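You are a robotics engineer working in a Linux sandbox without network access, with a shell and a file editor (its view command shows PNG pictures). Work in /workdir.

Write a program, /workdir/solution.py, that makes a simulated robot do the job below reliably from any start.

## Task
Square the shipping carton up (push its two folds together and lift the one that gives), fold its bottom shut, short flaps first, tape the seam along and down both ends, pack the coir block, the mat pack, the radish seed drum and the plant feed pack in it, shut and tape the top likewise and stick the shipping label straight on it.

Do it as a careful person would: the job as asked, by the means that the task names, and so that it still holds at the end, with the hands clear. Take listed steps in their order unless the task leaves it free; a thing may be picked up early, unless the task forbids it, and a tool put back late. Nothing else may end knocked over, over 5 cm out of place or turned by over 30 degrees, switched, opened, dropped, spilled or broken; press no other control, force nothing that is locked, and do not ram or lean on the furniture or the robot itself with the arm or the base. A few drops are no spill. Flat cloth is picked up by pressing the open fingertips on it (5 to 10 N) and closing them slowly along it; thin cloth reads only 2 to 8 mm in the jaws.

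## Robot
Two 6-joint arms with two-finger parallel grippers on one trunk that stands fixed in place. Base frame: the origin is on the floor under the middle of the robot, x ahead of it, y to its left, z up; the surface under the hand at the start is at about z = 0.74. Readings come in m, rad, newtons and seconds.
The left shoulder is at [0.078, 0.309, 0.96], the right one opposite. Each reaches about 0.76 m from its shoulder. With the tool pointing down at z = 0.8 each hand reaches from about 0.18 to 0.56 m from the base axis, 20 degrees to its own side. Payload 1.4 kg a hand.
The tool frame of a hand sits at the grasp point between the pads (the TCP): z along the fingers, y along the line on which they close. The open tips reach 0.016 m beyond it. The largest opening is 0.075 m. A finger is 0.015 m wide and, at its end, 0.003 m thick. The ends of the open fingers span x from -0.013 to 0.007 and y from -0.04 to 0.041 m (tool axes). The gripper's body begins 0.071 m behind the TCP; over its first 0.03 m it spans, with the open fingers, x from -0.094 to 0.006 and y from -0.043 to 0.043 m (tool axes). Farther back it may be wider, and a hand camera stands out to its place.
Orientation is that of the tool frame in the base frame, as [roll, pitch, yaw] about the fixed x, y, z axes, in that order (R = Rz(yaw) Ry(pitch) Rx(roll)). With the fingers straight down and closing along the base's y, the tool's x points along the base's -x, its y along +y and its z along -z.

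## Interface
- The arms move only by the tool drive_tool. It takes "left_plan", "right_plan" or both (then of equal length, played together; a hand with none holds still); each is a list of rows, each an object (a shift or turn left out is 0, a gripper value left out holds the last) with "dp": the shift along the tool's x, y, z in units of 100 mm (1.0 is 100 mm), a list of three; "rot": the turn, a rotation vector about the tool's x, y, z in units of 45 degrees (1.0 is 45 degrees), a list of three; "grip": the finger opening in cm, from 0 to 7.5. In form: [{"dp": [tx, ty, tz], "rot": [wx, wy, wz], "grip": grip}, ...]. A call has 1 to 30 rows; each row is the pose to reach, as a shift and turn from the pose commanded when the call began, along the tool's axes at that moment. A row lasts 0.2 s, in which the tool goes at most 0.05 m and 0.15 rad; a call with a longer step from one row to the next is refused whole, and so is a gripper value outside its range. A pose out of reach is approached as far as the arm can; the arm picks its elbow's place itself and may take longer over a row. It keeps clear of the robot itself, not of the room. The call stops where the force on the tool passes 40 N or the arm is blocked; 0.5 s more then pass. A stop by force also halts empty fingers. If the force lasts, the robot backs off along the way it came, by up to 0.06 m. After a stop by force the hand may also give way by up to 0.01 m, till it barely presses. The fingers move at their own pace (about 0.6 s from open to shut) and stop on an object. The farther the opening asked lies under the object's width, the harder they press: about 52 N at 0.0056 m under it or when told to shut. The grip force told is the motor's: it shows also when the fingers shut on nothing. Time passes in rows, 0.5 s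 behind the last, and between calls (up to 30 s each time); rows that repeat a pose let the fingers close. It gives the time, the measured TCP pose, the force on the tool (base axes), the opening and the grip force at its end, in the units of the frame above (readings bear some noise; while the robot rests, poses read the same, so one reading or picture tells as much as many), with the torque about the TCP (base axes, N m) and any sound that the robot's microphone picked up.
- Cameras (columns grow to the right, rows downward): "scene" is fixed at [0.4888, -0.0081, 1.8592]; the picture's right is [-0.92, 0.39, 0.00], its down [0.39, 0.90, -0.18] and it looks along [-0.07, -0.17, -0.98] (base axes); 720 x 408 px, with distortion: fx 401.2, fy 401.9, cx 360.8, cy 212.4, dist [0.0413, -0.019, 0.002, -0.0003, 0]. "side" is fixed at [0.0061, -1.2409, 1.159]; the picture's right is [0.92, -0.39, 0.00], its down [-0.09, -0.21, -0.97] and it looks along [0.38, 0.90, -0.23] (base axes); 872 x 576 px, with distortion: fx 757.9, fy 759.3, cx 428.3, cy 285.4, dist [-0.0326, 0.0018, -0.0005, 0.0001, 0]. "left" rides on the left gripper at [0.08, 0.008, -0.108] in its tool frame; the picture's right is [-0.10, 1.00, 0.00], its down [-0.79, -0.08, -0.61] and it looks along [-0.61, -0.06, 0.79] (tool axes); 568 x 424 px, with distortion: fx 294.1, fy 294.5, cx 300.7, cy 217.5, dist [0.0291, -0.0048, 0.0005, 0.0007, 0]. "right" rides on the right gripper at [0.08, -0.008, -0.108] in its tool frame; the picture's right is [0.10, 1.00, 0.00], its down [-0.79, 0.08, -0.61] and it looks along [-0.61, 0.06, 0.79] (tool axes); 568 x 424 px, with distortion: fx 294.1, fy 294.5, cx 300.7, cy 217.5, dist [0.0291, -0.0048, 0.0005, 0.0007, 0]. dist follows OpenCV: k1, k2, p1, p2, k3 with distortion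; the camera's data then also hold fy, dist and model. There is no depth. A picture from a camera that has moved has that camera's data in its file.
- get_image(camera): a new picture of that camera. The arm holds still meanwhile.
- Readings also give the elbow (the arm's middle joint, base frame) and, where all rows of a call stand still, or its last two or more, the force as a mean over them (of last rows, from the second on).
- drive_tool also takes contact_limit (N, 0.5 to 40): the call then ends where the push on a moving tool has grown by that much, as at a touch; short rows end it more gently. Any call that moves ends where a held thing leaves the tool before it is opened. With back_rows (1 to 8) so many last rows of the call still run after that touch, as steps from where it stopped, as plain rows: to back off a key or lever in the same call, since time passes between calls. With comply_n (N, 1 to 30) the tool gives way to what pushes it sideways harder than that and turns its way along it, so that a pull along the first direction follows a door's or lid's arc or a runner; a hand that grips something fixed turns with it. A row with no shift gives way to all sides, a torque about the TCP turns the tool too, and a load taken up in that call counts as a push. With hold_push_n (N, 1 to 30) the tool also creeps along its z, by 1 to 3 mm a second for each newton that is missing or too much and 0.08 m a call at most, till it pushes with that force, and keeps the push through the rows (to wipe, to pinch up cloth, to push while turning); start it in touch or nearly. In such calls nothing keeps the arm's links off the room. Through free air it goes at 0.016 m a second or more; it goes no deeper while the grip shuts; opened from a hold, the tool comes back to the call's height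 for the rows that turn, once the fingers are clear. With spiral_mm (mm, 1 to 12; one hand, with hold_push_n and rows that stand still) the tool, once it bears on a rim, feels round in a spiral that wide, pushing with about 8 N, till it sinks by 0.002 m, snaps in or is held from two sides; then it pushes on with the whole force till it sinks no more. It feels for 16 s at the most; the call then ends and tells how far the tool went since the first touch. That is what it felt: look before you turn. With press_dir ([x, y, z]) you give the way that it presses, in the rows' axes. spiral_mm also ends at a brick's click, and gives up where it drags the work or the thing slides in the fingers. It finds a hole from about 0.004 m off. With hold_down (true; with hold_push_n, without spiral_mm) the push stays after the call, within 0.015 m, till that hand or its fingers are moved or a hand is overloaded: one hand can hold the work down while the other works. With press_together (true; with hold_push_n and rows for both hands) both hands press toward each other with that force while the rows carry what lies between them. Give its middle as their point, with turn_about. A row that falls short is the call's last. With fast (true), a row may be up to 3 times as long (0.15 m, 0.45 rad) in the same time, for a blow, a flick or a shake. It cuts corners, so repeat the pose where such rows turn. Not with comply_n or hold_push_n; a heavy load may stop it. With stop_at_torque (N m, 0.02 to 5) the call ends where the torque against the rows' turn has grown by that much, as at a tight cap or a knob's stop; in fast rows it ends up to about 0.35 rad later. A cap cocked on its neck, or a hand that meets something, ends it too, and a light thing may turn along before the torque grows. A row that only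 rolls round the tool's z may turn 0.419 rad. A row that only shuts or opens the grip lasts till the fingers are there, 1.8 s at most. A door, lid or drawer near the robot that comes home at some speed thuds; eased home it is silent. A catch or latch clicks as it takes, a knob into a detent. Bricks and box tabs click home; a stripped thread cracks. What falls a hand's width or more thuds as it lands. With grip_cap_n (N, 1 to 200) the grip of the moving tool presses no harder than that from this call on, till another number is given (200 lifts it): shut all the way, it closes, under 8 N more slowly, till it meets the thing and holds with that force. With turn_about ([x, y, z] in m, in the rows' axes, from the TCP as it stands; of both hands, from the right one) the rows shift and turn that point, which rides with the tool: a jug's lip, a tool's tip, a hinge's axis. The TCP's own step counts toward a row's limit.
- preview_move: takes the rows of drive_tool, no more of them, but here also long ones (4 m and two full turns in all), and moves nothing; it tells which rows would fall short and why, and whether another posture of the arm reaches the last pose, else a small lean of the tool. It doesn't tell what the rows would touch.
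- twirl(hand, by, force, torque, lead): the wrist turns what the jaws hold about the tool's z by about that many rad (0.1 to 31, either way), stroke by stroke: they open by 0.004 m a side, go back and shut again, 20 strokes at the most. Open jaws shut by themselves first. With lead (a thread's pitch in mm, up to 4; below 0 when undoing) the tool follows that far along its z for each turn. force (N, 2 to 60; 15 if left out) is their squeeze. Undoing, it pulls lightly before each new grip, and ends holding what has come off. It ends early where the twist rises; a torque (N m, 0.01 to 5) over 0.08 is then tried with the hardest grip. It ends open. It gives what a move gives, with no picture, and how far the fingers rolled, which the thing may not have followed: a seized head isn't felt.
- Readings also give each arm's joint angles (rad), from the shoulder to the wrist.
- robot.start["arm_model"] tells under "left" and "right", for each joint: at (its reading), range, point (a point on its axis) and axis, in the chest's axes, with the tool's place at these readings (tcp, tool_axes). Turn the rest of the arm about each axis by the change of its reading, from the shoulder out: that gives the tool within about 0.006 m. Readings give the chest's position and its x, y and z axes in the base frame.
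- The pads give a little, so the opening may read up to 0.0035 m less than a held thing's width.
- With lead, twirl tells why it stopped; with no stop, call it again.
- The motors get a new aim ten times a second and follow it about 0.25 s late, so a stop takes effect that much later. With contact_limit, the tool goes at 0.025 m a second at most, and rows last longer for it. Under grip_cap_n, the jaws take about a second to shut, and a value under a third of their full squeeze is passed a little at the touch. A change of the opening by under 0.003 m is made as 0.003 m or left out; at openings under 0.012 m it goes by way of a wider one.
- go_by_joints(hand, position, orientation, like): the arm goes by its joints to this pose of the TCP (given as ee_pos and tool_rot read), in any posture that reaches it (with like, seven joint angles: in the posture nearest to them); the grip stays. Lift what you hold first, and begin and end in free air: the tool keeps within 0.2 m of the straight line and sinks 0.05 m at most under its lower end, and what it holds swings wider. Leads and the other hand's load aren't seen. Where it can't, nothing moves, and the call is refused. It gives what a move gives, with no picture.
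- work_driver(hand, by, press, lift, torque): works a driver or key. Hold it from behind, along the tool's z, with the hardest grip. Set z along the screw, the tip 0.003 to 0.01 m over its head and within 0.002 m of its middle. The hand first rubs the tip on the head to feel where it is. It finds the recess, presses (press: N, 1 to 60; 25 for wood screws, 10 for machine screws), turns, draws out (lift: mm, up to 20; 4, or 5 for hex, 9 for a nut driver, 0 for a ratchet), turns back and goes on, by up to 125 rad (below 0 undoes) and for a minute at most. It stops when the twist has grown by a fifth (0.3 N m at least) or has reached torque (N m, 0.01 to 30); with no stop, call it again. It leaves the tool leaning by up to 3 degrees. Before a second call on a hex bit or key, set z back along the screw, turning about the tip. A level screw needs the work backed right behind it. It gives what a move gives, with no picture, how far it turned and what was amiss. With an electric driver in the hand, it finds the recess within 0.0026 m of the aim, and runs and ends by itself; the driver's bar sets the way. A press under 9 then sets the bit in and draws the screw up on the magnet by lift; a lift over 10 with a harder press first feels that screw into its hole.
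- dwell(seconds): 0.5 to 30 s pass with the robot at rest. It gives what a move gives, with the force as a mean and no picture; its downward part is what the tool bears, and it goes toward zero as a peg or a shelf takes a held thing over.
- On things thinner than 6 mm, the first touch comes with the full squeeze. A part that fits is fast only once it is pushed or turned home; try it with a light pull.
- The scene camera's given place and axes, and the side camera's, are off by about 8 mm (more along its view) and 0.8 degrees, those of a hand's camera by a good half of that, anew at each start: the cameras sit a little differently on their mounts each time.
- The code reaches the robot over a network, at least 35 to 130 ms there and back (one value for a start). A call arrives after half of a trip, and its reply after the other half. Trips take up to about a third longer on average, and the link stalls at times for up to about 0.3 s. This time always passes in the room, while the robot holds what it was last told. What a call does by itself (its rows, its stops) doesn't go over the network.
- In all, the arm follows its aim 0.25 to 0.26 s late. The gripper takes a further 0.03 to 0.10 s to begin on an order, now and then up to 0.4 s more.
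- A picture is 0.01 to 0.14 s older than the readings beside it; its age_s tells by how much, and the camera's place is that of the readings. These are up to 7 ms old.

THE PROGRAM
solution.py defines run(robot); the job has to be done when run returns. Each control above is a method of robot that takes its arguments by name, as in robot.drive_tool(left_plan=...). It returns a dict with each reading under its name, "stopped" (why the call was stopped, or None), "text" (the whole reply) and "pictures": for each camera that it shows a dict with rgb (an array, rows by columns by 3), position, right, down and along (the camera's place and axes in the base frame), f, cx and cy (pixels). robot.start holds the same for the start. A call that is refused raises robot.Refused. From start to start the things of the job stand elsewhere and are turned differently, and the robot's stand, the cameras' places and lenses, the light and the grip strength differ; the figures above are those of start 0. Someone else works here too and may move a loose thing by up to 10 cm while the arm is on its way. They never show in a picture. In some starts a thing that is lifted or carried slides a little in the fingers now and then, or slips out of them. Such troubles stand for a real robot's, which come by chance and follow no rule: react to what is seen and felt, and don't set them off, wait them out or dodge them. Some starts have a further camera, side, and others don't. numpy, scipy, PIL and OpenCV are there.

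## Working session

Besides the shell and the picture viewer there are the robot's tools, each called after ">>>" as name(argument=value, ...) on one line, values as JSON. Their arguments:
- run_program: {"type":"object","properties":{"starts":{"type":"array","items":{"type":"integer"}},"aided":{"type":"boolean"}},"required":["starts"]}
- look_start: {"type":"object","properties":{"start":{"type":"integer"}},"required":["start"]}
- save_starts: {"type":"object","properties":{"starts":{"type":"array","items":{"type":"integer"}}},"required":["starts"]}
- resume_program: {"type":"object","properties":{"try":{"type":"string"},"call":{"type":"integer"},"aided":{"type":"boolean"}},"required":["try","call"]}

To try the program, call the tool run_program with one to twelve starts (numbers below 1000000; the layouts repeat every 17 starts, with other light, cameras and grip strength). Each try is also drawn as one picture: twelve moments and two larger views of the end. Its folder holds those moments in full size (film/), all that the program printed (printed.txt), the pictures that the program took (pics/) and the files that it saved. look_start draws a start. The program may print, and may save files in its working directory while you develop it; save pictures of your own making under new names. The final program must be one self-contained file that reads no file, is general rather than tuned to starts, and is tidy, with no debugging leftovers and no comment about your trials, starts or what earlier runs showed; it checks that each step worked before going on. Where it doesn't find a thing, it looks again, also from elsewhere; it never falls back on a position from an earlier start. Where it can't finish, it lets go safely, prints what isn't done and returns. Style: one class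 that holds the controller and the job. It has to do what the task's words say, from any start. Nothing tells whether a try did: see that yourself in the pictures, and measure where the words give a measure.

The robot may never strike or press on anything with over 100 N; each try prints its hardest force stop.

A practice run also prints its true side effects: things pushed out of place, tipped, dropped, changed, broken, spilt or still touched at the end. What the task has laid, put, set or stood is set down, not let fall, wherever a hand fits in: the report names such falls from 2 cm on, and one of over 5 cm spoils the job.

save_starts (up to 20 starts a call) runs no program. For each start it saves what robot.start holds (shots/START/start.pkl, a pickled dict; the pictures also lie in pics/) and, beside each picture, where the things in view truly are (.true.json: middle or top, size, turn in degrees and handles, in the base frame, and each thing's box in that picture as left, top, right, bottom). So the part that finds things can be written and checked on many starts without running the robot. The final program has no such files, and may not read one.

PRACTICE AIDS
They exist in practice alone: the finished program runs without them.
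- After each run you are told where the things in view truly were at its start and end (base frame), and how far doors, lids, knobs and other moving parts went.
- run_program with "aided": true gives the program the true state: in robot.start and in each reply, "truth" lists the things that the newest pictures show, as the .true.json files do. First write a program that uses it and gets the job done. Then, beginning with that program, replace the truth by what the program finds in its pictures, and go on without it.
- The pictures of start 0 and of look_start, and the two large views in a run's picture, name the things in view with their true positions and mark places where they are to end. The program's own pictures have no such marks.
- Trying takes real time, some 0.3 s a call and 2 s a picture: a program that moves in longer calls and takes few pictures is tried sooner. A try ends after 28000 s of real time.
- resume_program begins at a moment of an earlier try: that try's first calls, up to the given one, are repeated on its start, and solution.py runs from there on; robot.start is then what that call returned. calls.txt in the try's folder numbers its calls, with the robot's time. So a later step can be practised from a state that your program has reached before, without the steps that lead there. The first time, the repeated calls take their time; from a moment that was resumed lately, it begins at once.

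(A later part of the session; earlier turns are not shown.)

```bash
cd /workdir; ls; wc -l src/*.py
```

```text
L
S
__pycache__
a.py
all21
b.py
base.py
bx
c.py
col.py
ctl.py
det.py
dev.py
dry.py
drycls.py
ed.py
feas.py
fin
j1.py
j2.py
j3.py
j4.py
j5.py
last
lib.py
mk
mont.py
new.py
off.py
old
pics
rs
runs
scenes.pk
shots
show
solution.py
src
st.py
st_gun.py
st_t1.py
start0
stop.py
tl
v
viz.py
x1.py
   218 src/00_geometry.py
    85 src/10_shapes.py
   135 src/20_vision.py
   153 src/25_looks.py
   353 src/30_control.py
   122 src/40_look.py
   205 src/50_find.py
   288 src/60_carton.py
   175 src/70_tape.py
   141 src/75_goods.py
    78 src/78_label.py
   182 src/80_job.py
     4 src/90_run.py
  2139 total
```

```bash
cd /workdir; cat src/70_tape.py
```

```text
    # ------------------------------------------------------------ taping

    def take_gun(self, grasp):
        gun = self.things["gun"]
        self.travel(right=self.raised("right", Way(gun.p + gun.R @ grasp.p, gun.R @ grasp.R, 0.06), 0.06))
        gun = self.confirm("gun", "right")
        way = Way(gun.p + gun.R @ grasp.p, gun.R @ grasp.R)
        self.move(0.06, right=way)
        self.grasp("right", "gun", grasp, 0.022)
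        self.gun_home = self.gun_home or gun
        self.bear_gun(grasp)
        self.move(0.08, right=self.raised("right", way, 0.05))

    def bear_gun(self, grasp):
        arm = self.arms["right"]
        arm.held = np.c_[(GUN_BALLS[:, :3] - grasp.p) @ grasp.R, GUN_BALLS[:, 3]]
        arm.weight, arm.weight_at, arm.contact = 4.6, (vec(0.11, 0.015, 0) - grasp.p) @ grasp.R, (ROLLER - grasp.p) @ grasp.R

    def plain_grasp(self, *guns):
        """A grasp of the gun's handle from behind that serves at all these places."""
        tilt = np.arange(0, 66, 5)
        R = np.array([gun.R for gun in guns]) @ leaning(0, tilt[:, None], 0)
        best = self.rate("right", np.array([gun.p + 0.015 * gun.R[:, 0] for gun in guns]), R, 0.06, (tilt / 50) ** 2,
                         ("table",), ("gun", "arm", *GOODS), spare=0.2)[0]
        return Way(0.015 * X, leaning(0, tilt[best.index], 0))

    def plan_parking(self):
        """A place for the gun, clear of the work, where the hand can take it from the roller's side. It may lie there already."""
        gun = self.things["gun"]
        self.zones.pop("gun", None)
        x, y, yaw = grid(np.arange(0.1, 0.6, 0.02), np.arange(-0.8, -0.2, 0.02), range(-40, 120, 10))
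        p, R = np.vstack([gun.p, np.c_[x, y, 0 * x + gun.p[2]]]), np.vstack([[gun.R], rot(Z, yaw)])
        q, room = true_inverse(p + R @ WORKING_GRASP.p, R @ WORKING_GRASP.R, "right", self.arms["right"].error)
        keep = np.flatnonzero((room > 0.06) & (q[:, 5] > 0))
        p, R = p[keep], R[keep]
        centres, radii = p[:, None] + GUN_BALLS[:, :3] @ np.swapaxes(R, 1, 2), GUN_BALLS[:, 3]
        gap = (self.free_room(centres, ("gun", *GOODS)) - radii).min(1)
        crowd = sum((norm(centres - self.things[name].p) < 0.1).any(1) for name in GOODS if name in self.things)
        cost = 6 * np.maximum(1 - gap / 0.025, 0) ** 2 + 0.3 * crowd + 3 * norm(p - gun.p + 0.1 * (R - gun.R)[..., 0]) + 4 * (keep > 0)
        best = self.rate("right", (p + R @ WORKING_GRASP.p)[:, None], (R @ WORKING_GRASP.R)[:, None], 0.06, cost,
                         ("table",), ("gun", "carton", "arm", *GOODS))[0]
        log('   park', keep[best.index] > 0, p[best.index], heading(R[best.index, :, 0]), gap[best.index], best.room, best.gap)
        place = changed(gun, p=p[best.index], R=R[best.index]) if keep[best.index] else gun
        self.zones["gun"] = Record(boxes=solid(place), balls=vec(*[(*at.p + 0.03 * at.R[:, 0], 0.04) for at in (gun, place)]))
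        return place

    def shift_gun(self, place):
        self.take_gun(self.plain_grasp(self.things["gun"], place))
        self.put_down("right", place)

    def gun_at(self, point, lean, push=ZERO):
        """The hand's pose that has the roller's axis at a point in the lid's axes and the handle leaning ahead."""
        lid = self.lid()
        R = lid.R @ rot(Y, -lean) @ np.column_stack([-Z, X, -Y]) @ WORKING_GRASP.R
        return Way(lid.at(*point) - self.roller_arm(R, lid.R @ push), R, None, lid.R @ push)

    def roller_arm(self, R, push):
        """From the tool to the roller. The gun yields in the fingers as it pushes."""
        arm = R @ self.arms["right"].contact
        return arm - np.cross(np.cross(arm, push), arm) / GRASP_STIFFNESS

    def roller(self):
        lid, pose = self.lid(), self.pose("right")
        return (pose.p + self.roller_arm(pose.R, self.arms["right"].push) - lid.p) @ lid.R

    def correct_roller(self, error):
        """Notes that the roller lies so far, in the lid's axes, from where the grasp should have put it."""
        self.arms["right"].contact = self.arms["right"].contact + self.lid().R @ error @ self.pose("right").R

    def sight_roller(self):
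        """Shows the roller to the left hand's camera, which looks along the seam, to learn where it truly is."""
        if self.rehearsal:
            return
        empty, lid = self.look("left"), self.lid()
        self.travel(right=self.gun_at((0.145, 0, 0.06), 12))
        self.settle("right")
        change = np.subtract(*(tints(cv2.GaussianBlur(view.rgb, (3, 3), 0.8)) for view in (self.look("left"), empty)))
        y, z = np.mgrid[-60:61, -50:26] / 1000
        pixels = project(empty, lid.p + (self.roller() + np.dstack([0 * y, y, z])) @ lid.R.T)
        roller = np.pad(np.ones((51, 10)), ((8, 8), (9, 0)))
        new = sample(np.minimum(norm(change * np.float32((0.8, 2, 2))), 1) * empty.open, pixels)
        score = cv2.filter2D(new, -1, roller / roller.sum() - (1 - roller) / (1 - roller).sum())
        error = vec(0, y.flat[score.argmax()], z.flat[score.argmax()] + ROLLER_RADIUS)
        log('   check roller', error, score.max())
        if score.max() < 0.3 or norm(error) > 0.035:
            raise Trouble("the roller is not where it should be")
        self.correct_roller(error)

    def roller_miss(self, at, trust=0.004):
        """How far the pressing roller is from a point of its track. It rests on the card, so a miss in that way is an error of the readings."""
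        point, _, inward, _ = tape_track(at)
        if not self.rehearsal:
            self.correct_roller(np.clip((point - self.roller()) @ inward, -trust, trust) * inward)
        miss = point - self.roller()
        if abs(miss @ inward) > 0.015:
            raise Trouble("the roller has left its track")
        return miss - (miss @ inward) * inward

    def land_roller(self, start, at):
        """Lifts the roller and sets it down lightly elsewhere on its track. Pressed round a corner, the soft arm would jump off."""
        point, _, inward, lean = tape_track(at)
        self.move(0.06, right=[self.gun_at(p - 0.011 * way, leans) for p, _, way, leans in map(tape_track, np.linspace(start, at, 6))])
        for _ in range(3):
            miss = point - self.roller()
            log('   hover', miss)
            if norm(miss - (miss @ inward) * inward) < 0.004:
                break
            self.settle("right")
        self.move(0.04, right=self.gun_at(point + 0.008 * inward, lean, 1.8 * inward))
        log('   landed', self.roller())
        self.roller_miss(at, 0.01)

    def roll_tape(self, at, until):
        """Presses the roller along a straight part of its track; harder, if the tape is not heard to unroll. Tells all that was heard."""
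        def press(target):
            nonlocal extra
            point, ahead, inward, lean = tape_track(target)
            self.move(0.05, right=self.gun_at(point, lean, (target > at) * 0.7 * ahead + (self.tape_force - 1.5 * inward[2]) * inward + extra))
            miss = self.roller_miss(target)
            extra = np.clip(extra + vec(35, 70, 70) * miss, -4, 4)
            log('   roll', target, self.roller(), extra.round(1), mm((self.arms['right'].contact @ WORKING_GRASP.R.T + WORKING_GRASP.p - ROLLER)), self.heard)
            return target - max(0, miss @ ahead - 0.004)

        extra, heard, self.heard = ZERO, "", ""
        press(at)
        for _ in range(16):
            heard, self.heard = heard + self.heard, "rip" if self.rehearsal else ""
            reached = press(min(at + np.clip((until - at) / 2, 0.014, 0.024), until))
            if "rip" not in self.heard and reached > at + 0.012 and self.tape_force < 9:
                press(at)
                self.tape_force += 1
            elif reached > until - 0.003:
                return heard + self.heard
            else:
                at = reached
        raise Trouble("the tape gun does not move on")

    def lift_off(self, hand, height=0.03):
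        aim = self.aim(hand)
        self.move(0.06, **{hand: [Way(aim.p, aim.R), Way(aim.p + height * Z, aim.R)]})

    def tape_seam(self):
        """Lays a strip up the far wall, along the seam and down the near wall, and cuts it by leaning the gun back.

        Tells whether the strip was heard to unroll without tearing on the way.
        """
        lid = self.lid()
        self.move(0.08, right=self.gun_at((0.1, 0, 0.04), 0))
        self.land_roller(-0.085, -0.085)
        self.land_roller(-0.085, -0.172)
        heard = [self.roll_tape(-0.172, -0.136).replace("snap", "", 1)]
        self.land_roller(-0.136, -0.091)
        heard.append(self.roll_tape(-0.091, -0.04))
        self.lift_off("left", 0.02)
        R = leaning(lid.yaw - 90, 45, lid.yaw + 90)
        ways = [by_tip(lid.at(0, 0.058, 0.03), R, 0.07), by_tip(lid.at(0, 0.058, 0.004), R, 0.07, -20 * Z)]
        above, aside = map(self.easer("left", ways, range(-10, 11, 5), range(-10, 41, 10)), ways)
        self.travel(left=above)
        self.move(0.05, left=aside)
        heard.append(self.roll_tape(-0.04, 0.091))
        self.land_roller(0.091, 0.143)
        heard.append(self.roll_tape(0.145, 0.161))
        self.roll_tape(0.161, 0.171)
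        whole = all("rip" in sounds and "snap" not in sounds for sounds in heard)
        end, self.heard = tape_track(0.171)[0], ""
        for lean in (38, 30, 22, 14, 5, -5):
            blade = max(0, 0.023 * cos(lean) - 0.012 * sin(lean) - ROLLER_RADIUS)
            self.move(0.05, right=self.gun_at(end - blade * X, lean, 3 * X - Z))
            if self.rehearsal or "snap" in self.heard:
                break
        self.move(0.06, right=[self.gun_at(point, lean) for point in (end, end - 0.03 * X, (-0.15, 0, 0.05))])
        self.lift_off("left")
        log('   check tape', whole, lean, self.tape_force, *heard)
        return whole
```

```bash
cd /workdir; cat src/60_carton.py
```

```text
    # ------------------------------------------------------------ squaring and turning the carton

    def slide(self, name, goal, offsets):
        """Presses fingertips on a thing and slides it to a goal. The offsets are theirs from its origin, halfway."""
        thing, parts, runs = self.things[name], vec(0, 0, 0.25, 0.5, 0.75, 1, 1), {}
        turn = wrap(heading(goal.R[:, 0]) - heading(thing.R[:, 0]))
        places = thing.p + parts[:, None] * (goal.p - thing.p)
        for hand, offset in offsets.items():
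            tips = places + rot(Z, (parts - 0.5) * turn) @ offset + vec(0.035, 0, 0, 0, 0, 0, 0.035)[:, None] * Z
            outward, (tilt, roll) = heading(tips - arm_foot(hand)), grid(range(0, 86, 5), range(-90, 91, 45))
            R = leaning(outward, tilt[:, None], outward + roll[:, None])
            runs[hand] = self.rate(hand, tips - R @ TIP, R, 0.0, ((tilt - 15) / 40) ** 2 + (roll / 90) ** 2,
                                   ("table",), (name, "arm"), spare=0.15)[0].ways
        self.travel(**{hand: run[0]._replace(grip=0.0) for hand, run in runs.items()})
        self.confirm(name, *runs)
        self.move(0.05, **{hand: [run[1], run[1]._replace(push=-9 * Z)] for hand, run in runs.items()})
        self.move(0.06, **{hand: [b._replace(push=3 * unit(b.p - a.p) - 9 * Z) for a, b in zip(run[1:], run[2:-1])]
                           for hand, run in runs.items()})
        self.move(0.06, **{hand: run[-2:] + [self.raised(hand, run[-1], 0.03)] for hand, run in runs.items()})
        self.note(name, *[changed(thing, p=p, R=rot(Z, part * turn) @ thing.R) for p, part in zip(places, parts) if part])

    def square_up(self, keen=True):
        """Pushes the two folds together, lifts the one that gives, and bends the creases far enough to stay square.

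        The fold gives most easily to a fingertip at the very crease (keen); the finger's flank needs more force, but less aim.
        """
        carton = self.things["carton"]
        u, yaw, first = carton.R[:, 0], heading(carton.R[:, 0]), carton.angle if carton.angle > 5 else 2
        lifter, roll, keen = "right" if yaw < 0 else "left", wrap(yaw + 90, 180), keen and first < 5
        fold = vec(*carton.p[:2], self.table_z + CARD) - ((LENGTH + WIDTH * cos(first)) / 2 + 0.01) * u

        def corner(angle):
            return fold + (LENGTH + WIDTH * cos(angle)) * u + WIDTH * sin(angle) * Z

        def stop(angle, push=ZERO, off=ZERO):
            return by_tip(fold - 0.003 * u + off, leaning(yaw, 30 + angle / 8, roll), 0.0, push)

        def astride(angle, push=ZERO, off=ZERO):
            """One finger lies on the back wall, the other pushes the corner."""
            tilt = np.interp(angle, (10, 45, 110, 150), (12, 26, 28, 15))
            R, drop = leaning(yaw, -tilt, roll) @ rot(Y, -min(angle / 3, 15)), 0.06 * sin(tilt)
            beyond = max(-drop * sin(tilt) / cos(tilt), (CARD - (drop - CARD) * cos(angle)) / sin(angle))
            point = corner(angle) + (beyond - 0.03 * cos(tilt)) * u + (CARD - drop / 2) * Z - TIP_RADIUS * R[:, 2]
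            return by_tip(point + off, R, 0.06, push)

        def beside(angle, push=ZERO, off=ZERO):
            R = leaning(yaw, -22 if keen else 3, roll) @ rot(Y, -min(angle / 3, 15))
            return by_tip(corner(angle) + (0.003 + angle / 15000) * u + rise * Z + off, R, 0.0, push)

        def go(speed, stops=(), lifts=(), hold=0):
            ways = {OTHER[lifter]: list(map(ease_stop, stops)), lifter: list(map(ease_lift, lifts))}
            self.move(speed, hold=hold, **{hand: some for hand, some in ways.items() if some})

        def bend(hold, angles, down=0.0, speed=0.05):
            forces = [np.clip(280 / angle, 4, 26) * unit(fold - corner(angle)) for angle in angles]
            go(speed, [stop(angle, -0.9 * (f @ u) * u - 4 * Z) for angle, f in zip(angles, forces)],
               [hold(angle, f - down * angle / 100 * Z) for angle, f in zip(angles, forces)])

        rise, low, start = -0.003, first < 28, max(first, 28)
        ease_stop = self.easer(OTHER[lifter], [stop(2, off=0.05 * Z), stop(100)], range(-25, 1, 5))
        ease_lift = self.easer(lifter, [beside(2, off=0.05 * Z + 0.025 * u), beside(85), astride(90), astride(136)], range(-15, 1, 5))
        self.travel(**{OTHER[lifter]: ease_stop(stop(first, off=0.05 * (Z - sin(first) * u))),
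                       lifter: ease_lift(beside(first, off=0.05 * Z + 0.025 * u) if low else astride(start, off=0.04 * (u + Z)))})
        self.confirm("carton", *SIDE)
        self.settle(*SIDE)
        go(0.05, [stop(first, -Z), stop(first, -5 * Z)], [beside(first - 2, -4 * keen * Z, 0.025 * u)] * low)
        if keen:
            height = self.tip(lifter)[2] + 0.0095
            rise = height - corner(2)[2]
            for off in np.linspace(0.024, 0.004, 6):
                go(0.04, lifts=[beside(2, off=off * u)])
                rise += 0.7 * (height - self.tip(lifter)[2])
        if low:
            go(0.04, [stop(first, 4 * u - 5 * Z)], [beside(first), beside(first, -9 * u)])
            if (self.tip(lifter) - corner(first)) @ u < -0.025:
                raise Trouble("the fingers have missed the fold")
            bend(beside, [first])
            bend(beside, [max(first, 11)], speed=0.02)
            bend(beside, [angle for angle in (15, 20, 30, 45, 60, 75, 85) if angle > first])
            self.wait(10)
            go(0.1, [stop(2, -2 * Z)], [beside(angle, off=off * u) for angle, off in ((75, 0), (60, 0), (45, 0.003), (35, 0.03))])
            go(0.1, lifts=[beside(35, off=0.03 * u + 0.06 * Z), astride(55, off=0.03 * (u + Z))], hold=2)
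        go(0.06, lifts=[astride(start + 8, off=0.022 * u), astride(start, off=0.014 * u)])
        bend(astride, np.linspace(start, 100, 7), 4)
        go(0.1, [stop(60, off=0.05 * Z - 0.025 * u)])
        self.note("carton", changed(carton, angle=110, p=(fold + corner(110)) / 2))
        self.stow(OTHER[lifter], outward=35)
        go(0.05, lifts=[astride(angle, -u - 5 * Z) for angle in (112, 124, 136)])
        self.wait(15)
        go(0.06, lifts=[astride(angle, off=off * (u + Z)) for angle, off in ((130, 0), (110, 0.003), (95, 0.006), (85, 0.012), (80, 0.04))])
        self.note("carton", *[changed(carton, angle=angle, p=(fold + corner(angle)) / 2) for angle in (135, 85)])

    def carry_carton(self, end, spot, yaw):
        """Takes the carton by a long flap of one end and stands it, with that end up, at a spot or as nearly so as a hand can."""
        carton = self.things["carton"]
        opening, plates = end * carton.R[:, 1], carton_plates(carton)
        points = np.vstack([lattice(plate) for plate in plates.values()])
        axis, tip = unit(np.cross(opening, Z)), np.arccos(min(opening[2], 1)) / DEG

        def plan(choice):
            (ease, hand, wall, turn), stages = choice, []
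            shift, turn = spot + 0.03 * ease * unit(arm_foot(hand)[:2] - spot) - carton.p[:2], turn + SIDE[hand] * min(30 * ease, 40)
            lifts = vec(0, 0.01, 0.015, 0.015, 0.012, 0, -0.002) + tip / 90 * vec(0, 0.003, 0.008, 0.017, 0.015, 0, 0)
            sags = vec(0, 5, 6, 6, 6, 5, 0) + tip / 90 * vec(13, 7, 3, 2, 1, 1, 0)
            for raised, part, lift, sag in zip((0, 0.3, 0.62, 0.85, 1, 1, 1), (0, 0.1, 0.3, 0.6, 1, 1, 1), lifts, sags):
                R = rot(Z, part * turn) @ rot(axis, raised * tip) @ carton.R
                p = vec(*carton.p[:2] + part * shift, self.table_z + lift - (points @ R[2]).min())
                stages.append(changed(carton, p=p, R=R, flaps=carton.flaps | {(wall, end): carton.flaps.get((wall, end), 0) - sag}))
            flaps = [placed([carton_plates(stage)[wall, end]], stage.p, stage.R)[0] for stage in stages[:1] + stages + stages[-1:]]
            pitch, flip = (a[:, None] for a in grid(range(-25, 71, 5), (0, 180)))
            slant, aside = -end * cos(flip) * pitch, cos(flip) * np.interp(pitch, (25, 50, 70), (0, 0.03, 0.022))
            along = FLAP / 2 + vec(0.035, *[-0.017] * len(stages), 0.03)
            axes = np.array([flap.axes for flap in flaps])
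            p = np.array([flap.centre for flap in flaps]) + apply(axes, end * along[:, None] * Y + aside[..., None] * X)
            best = self.rate(hand, p, axes @ rot(Z, slant) @ rot(X, 90 * end) @ rot(Z, flip), 0.04,
                             (slant[:, 0] / 50) ** 2 + abs(turn) / 180 + ease * (1.5 if tip > 45 else 6), ignore=("carton", "arm"))[0]
            return changed(best, hand=hand, stages=stages)

        grasps = list(product(SIDE, [wall for wall in LONG if carton.R[2] @ plates[wall].centre > -0.03],
                              wrap(yaw - heading(carton.R[:, 0]) + vec(0, 180))))
        best = cheapest(lambda ease: cheapest(plan, [(ease, *grasp) for grasp in grasps]), (0, 1, 3), 2.5)
        log('   carry', best.hand, best.index // 2 * 5 - 25, best.index % 2, best.cost, best.room, best.gap, best.stages[-1].p)
        hand, (before, first, *ways, after) = best.hand, best.ways
        self.make_way(OTHER[hand], best.balls)
        self.travel(**{hand: before._replace(grip=0.04)})
        self.confirm("carton", hand)
        self.move(0.06, **{hand: first})
        self.set_grip(hand, 0)
        if self.gap(hand) < 0.001 and not self.rehearsal:
            raise Trouble("the flap is not in the fingers")
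        self.move(0.1, **{hand: ways[:-2]})
        self.note("carton", *best.stages)
        self.move(0.04, **{hand: ways[-2:]})
        self.set_grip(hand, 0.04)
        self.move(**{hand: after})

    def tumble(self, work, turn=90, twist=0):
        """Squeezes the carton between its long walls and sets it at the work's spot, turned about the line between the hands.

        Two fingertips of the right hand drive it, the left hand is the pivot.
        """
        carton, parts = self.things["carton"], vec(0, 0, 0.22, 0.5, 0.78, 1, 1)
        yaw = wrap(heading(carton.R[:, 2]) - 45, 180) - 45
        frames = rot(Z, yaw + parts * (work.yaw - yaw))
        turned, across = frames @ rot(Y, parts * turn) @ frames[0].T @ carton.R, frames[..., 1]
        points = np.vstack([lattice(plate) for plate in carton_plates(carton).values()])
        lows = (turned @ points.T)[:, 2].min(1) - vec(0, 0.02, 0.02, 0.02, 0.02, 0.02, -0.002)
        middles = np.c_[carton.p[:2] + parts[:, None] * (work.spot - carton.p[:2]), self.table_z - lows]
        axles, reach = middles + 0.012 * turned[..., 1], (WIDTH / 2 + CARD + TIP_RADIUS) * across
        start, first, last = (a[:, None] for a in grid(range(50, 81, 5), *[range(0, 31, 5)] * 2))
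        slant = first + (last - first) * np.linspace(0, 1, len(parts)) ** 3
        R = frames @ rot(Y, start + parts * turn) @ rot(X, twist - 90) @ rot(Y, slant)
        drive = self.rate("right", axles - reach - R @ TIP, R, 0.075, ((slant / 15) ** 2).mean(1), ignore=("carton", "arm"))[0]
        R = leaning(*(a[:, None] for a in grid(range(-90, -40, 10), range(40, 90, 10), range(0, 360, 30))))
        effort, R = (4 * R[:, 0, 1, 1]) ** 2 + (3 * R[:, 0, 1, 0] + 0.6) ** 2, frames @ R
        pivot = self.rate("left", axles + reach - R @ TIP, R, 0.0, effort, ignore=("carton", "arm"))[0]
        log('turn', start[drive.index], first[drive.index], last[drive.index], drive.cost, pivot.cost)

        def ways(steps, force=0.0, off=0.0):
            return {hand: [Way(way.p + off * out, way.R, grip, -force * out) for way, out in zip(plan.ways, SIDE[hand] * across)][steps]
                    for hand, plan, grip in (("left", pivot, 0.0), ("right", drive, 0.075))}

        self.travel(**{hand: way[0] for hand, way in ways(slice(1), off=0.025).items()})
        self.confirm("carton", *SIDE)
        self.settle(*SIDE)
        self.move(0.04, **ways(slice(1), 12))
        self.move(0.08, **ways(slice(1, 4), 12))
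        self.move(0.08, **ways(slice(4, -1), 12))
        self.move(0.05, **ways(slice(-1, None), 12))
        self.move(0.04, **ways(slice(-1, None)))
        self.move(0.06, **ways(slice(-1, None), off=0.025))
        self.note("carton", *[changed(carton, p=p + 0.002 * Z, R=R) for p, R in zip(middles, turned)])

    # ------------------------------------------------------------ folding

    def lid(self):
        """The upper face of the standing carton: its middle, and axes along the seam (away), to its left and up."""
        carton = self.things["carton"]
        yaw = wrap(heading(carton.R[:, 0]) + 45, 180) - 45
        p, R = carton.p + (HEIGHT + CARD) / 2 * Z, rot(Z, yaw)
        return Record(p=p, R=R, yaw=yaw, end=1 if carton.R[2, 1] > 0 else -1, at=lambda *local: p + R @ vec(*local))

    def wall_toward(self, way):
        carton = self.things["carton"]
        return max(WALLS, key=lambda wall: way @ carton.R @ carton_plates(carton)[wall].axes[:, 2])

    def with_flap(self, wall, angle):
        carton = self.things["carton"]
        return changed(carton, flaps={**carton.flaps, (wall, self.lid().end): angle})

    def on_flap(self, wall, angle, radius=0.055, off=0.0):
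        """Where a fingertip is that touches a flap folded by angle, and the way that it pushes."""
        carton, end = self.with_flap(wall, angle), self.lid().end
        flap = placed([carton_plates(carton)[wall, end]], carton.p, carton.R)[0]
        return flap.centre + flap.axes @ vec(0, end * (radius - FLAP / 2), 0.006 + off), -flap.axes[:, 2]

    def fold_pair(self, walls, starts, deepest, force, way_at):
        """Both hands lead opposite flaps round their creases in step, pushing as hard as the card needs."""
        angles = starts
        for stroke in range(14):
            targets, ways, lags = np.minimum(np.maximum(angles, starts) + (22 if stroke else 12), deepest), {}, []
            for hand, wall, start, angle, target in zip(SIDE, walls, starts, angles, targets):
                push = force * min((target - start) / 25, 1) * self.on_flap(wall, (angle + 2 * target) / 3)[1]
                ways[hand] = way_at(hand, target)._replace(push=push)
            self.move(0.05, **ways)
            for hand, wall, target in zip(SIDE, walls, targets):
                hinge, inward = self.on_flap(wall, 0, 0, -0.006)
                arm = self.on_flap(wall, target)[0] + self.pose(hand).p - ways[hand].p - hinge
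                lags.append(target - np.arctan2(arm @ inward, arm[2]) / DEG - 6)
            angles, force = targets - np.mean(lags), np.clip(force + np.clip(np.mean(lags) / 10, -1, 1.5), 2, 16)
            log('   fold', np.round(targets - lags), force)
            if np.ptp(lags) > 30 or angles.max() > deepest + 25:
                raise Trouble("a hand has lost its flap")
            if angles.min() > deepest - max(5, 2.5 * (force - 7)):
                return
        raise Trouble("the flaps do not fold")

    def fold_flaps(self):
        """Folds the flaps on the left and right and holds them there a while, since the card springs back.

        Each flap starts between open jaws, where the outer pad pushes it without sliding.
        """
        walls = {hand: self.wall_toward(side * Y) for hand, side in SIDE.items()}
        short = walls["left"] in SHORT
        deepest, seconds = (146, 15) if short else (92, 10)
        starts = {hand: self.things["carton"].flaps.get((wall, self.lid().end), 0) for hand, wall in walls.items()}

        def plain(hand, angle, off=0.0, up=0.0):
            inward, side = heading(self.on_flap(walls[hand], 0)[1]), SIDE[hand]
            tilt = np.interp(angle, (100, 150), (18, 3)) if short else np.interp(angle, (15, 50), (18, 48))
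            grip = np.interp(angle, (92, 110) if short else (64, 86), (0.04, 0)) * (up < 0.05)
            R = leaning(inward, tilt, inward + 90 * side) @ rot(Y, angle / 12 - 22)
            apart = ZERO if short else 0.015 * min(angle / 45, 1) * rot(Z, inward - 90)[:, 0]
            point = self.on_flap(walls[hand], angle, np.interp(angle, (90, 146), (0.06, 0.054)), off - 0.003)[0]
            return by_tip(point + up * Z - grip / 2 * side * R[:, 1] + apart, R, grip)

        def way_at(hand, *where):
            return eased[hand](plain(hand, *where))

        eased = {hand: self.easer(hand, [plain(hand, 0, 0.015, 0.045), plain(hand, 50), plain(hand, deepest), plain(hand, deepest / 3, 0, 0.05)],
                                  range(-25, 16, 5), range(-20, 21, 10), range(-10, 11, 5)) for hand in SIDE}
        self.travel(**{hand: way_at(hand, start, 0.015, 0.045) for hand, start in starts.items()})
        self.confirm("carton", *SIDE)
        self.move(0.06, **{hand: way_at(hand, start, 0.015) for hand, start in starts.items()})
        self.fold_pair(walls.values(), vec(*starts.values()), deepest, 4.5 if short else 6.5, way_at)
        self.wait(seconds)
        self.move(0.08, **{hand: [way_at(hand, 0.7 * deepest)._replace(grip=0.0), way_at(hand, deepest / 3, 0, 0.05)] for hand in SIDE})
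        for wall in walls.values():
            self.things["carton"] = changed(self.with_flap(wall, 0.6 * deepest), angle=88)

    def spread_flaps(self):
        """Bends the long flaps back from within, since they bar the short ones if they lean inward."""
        carton, ways = self.things["carton"], {}
        for hand, side in SIDE.items():
            wall = max(LONG, key=lambda wall: self.on_flap(wall, 0)[1] @ vec(-side, -side, 0))
            start = carton.flaps[wall, self.lid().end]
            tips = np.array([self.on_flap(wall, angle, 0.06, off)[0] + up * Z for angle, off, up in
                             ((start, -0.026, 0.045), (start, -0.026, 0), (-16 - start / 4, -0.012, 0), (0, -0.02, 0), (0, -0.02, 0.045))])
            tilt, roll = grid(range(15, 50, 10), range(0, 360, 15))
            R = leaning(-90 * side, tilt[:, None], roll[:, None] + 0 * tips[:, 0])
            ways[hand] = self.rate(hand, tips - R @ TIP, R, 0.0, ((tilt - 35) / 20) ** 2 + sin(roll + 90 * side) ** 2, ("carton",))[0].ways
            ways[hand][2] = ways[hand][2]._replace(push=-3 * self.on_flap(wall, 0)[1])
            self.travel(**{hand: ways[hand][0]._replace(grip=0.0)})
        self.confirm("carton", *SIDE)
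        self.move(0.05, **{hand: run[1:3] for hand, run in ways.items()})
        self.wait(8)
        self.move(0.06, **{hand: run[3:] for hand, run in ways.items()})
        for wall in LONG:
            self.things["carton"] = self.with_flap(wall, 0)

    def hold_flaps(self):
        """The left hand presses both long flaps down, one finger on each."""
        lid, carton = self.lid(), self.things["carton"]
        walls = [self.wall_toward(side * lid.R[:, 1]) for side in (1, -1)]
        start = min(np.mean([carton.flaps[wall, lid.end] for wall in walls]), 60)

        def way_at(angle, force, up=0.0):
            a, b = (self.on_flap(wall, angle, 0.058)[0] for wall in walls)
            return by_tip((a + b) / 2 - 0.03 * lid.R[:, 0] + up * Z, lid.R @ leaning(0, 25, 0), min(norm(a - b) - 0.004, 0.075), -force * Z)

        ways = [way_at(start, 0, 0.03)._replace(grip=0.075)] + [way_at(start + part * (90 - start), 20 * part) for part in np.linspace(0, 1, 4)]
        above, *ways = map(self.easer("left", ways, range(-40, 11, 5), range(-20, 21, 10), range(-10, 11, 5)), ways)
        self.travel(left=above)
        self.confirm("carton", "left")
        self.sight_roller()
        self.move(0.04, left=ways)
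        self.things["carton"] = changed(carton, flaps=carton.flaps | {(wall, lid.end): 90 for wall in WALLS})
```

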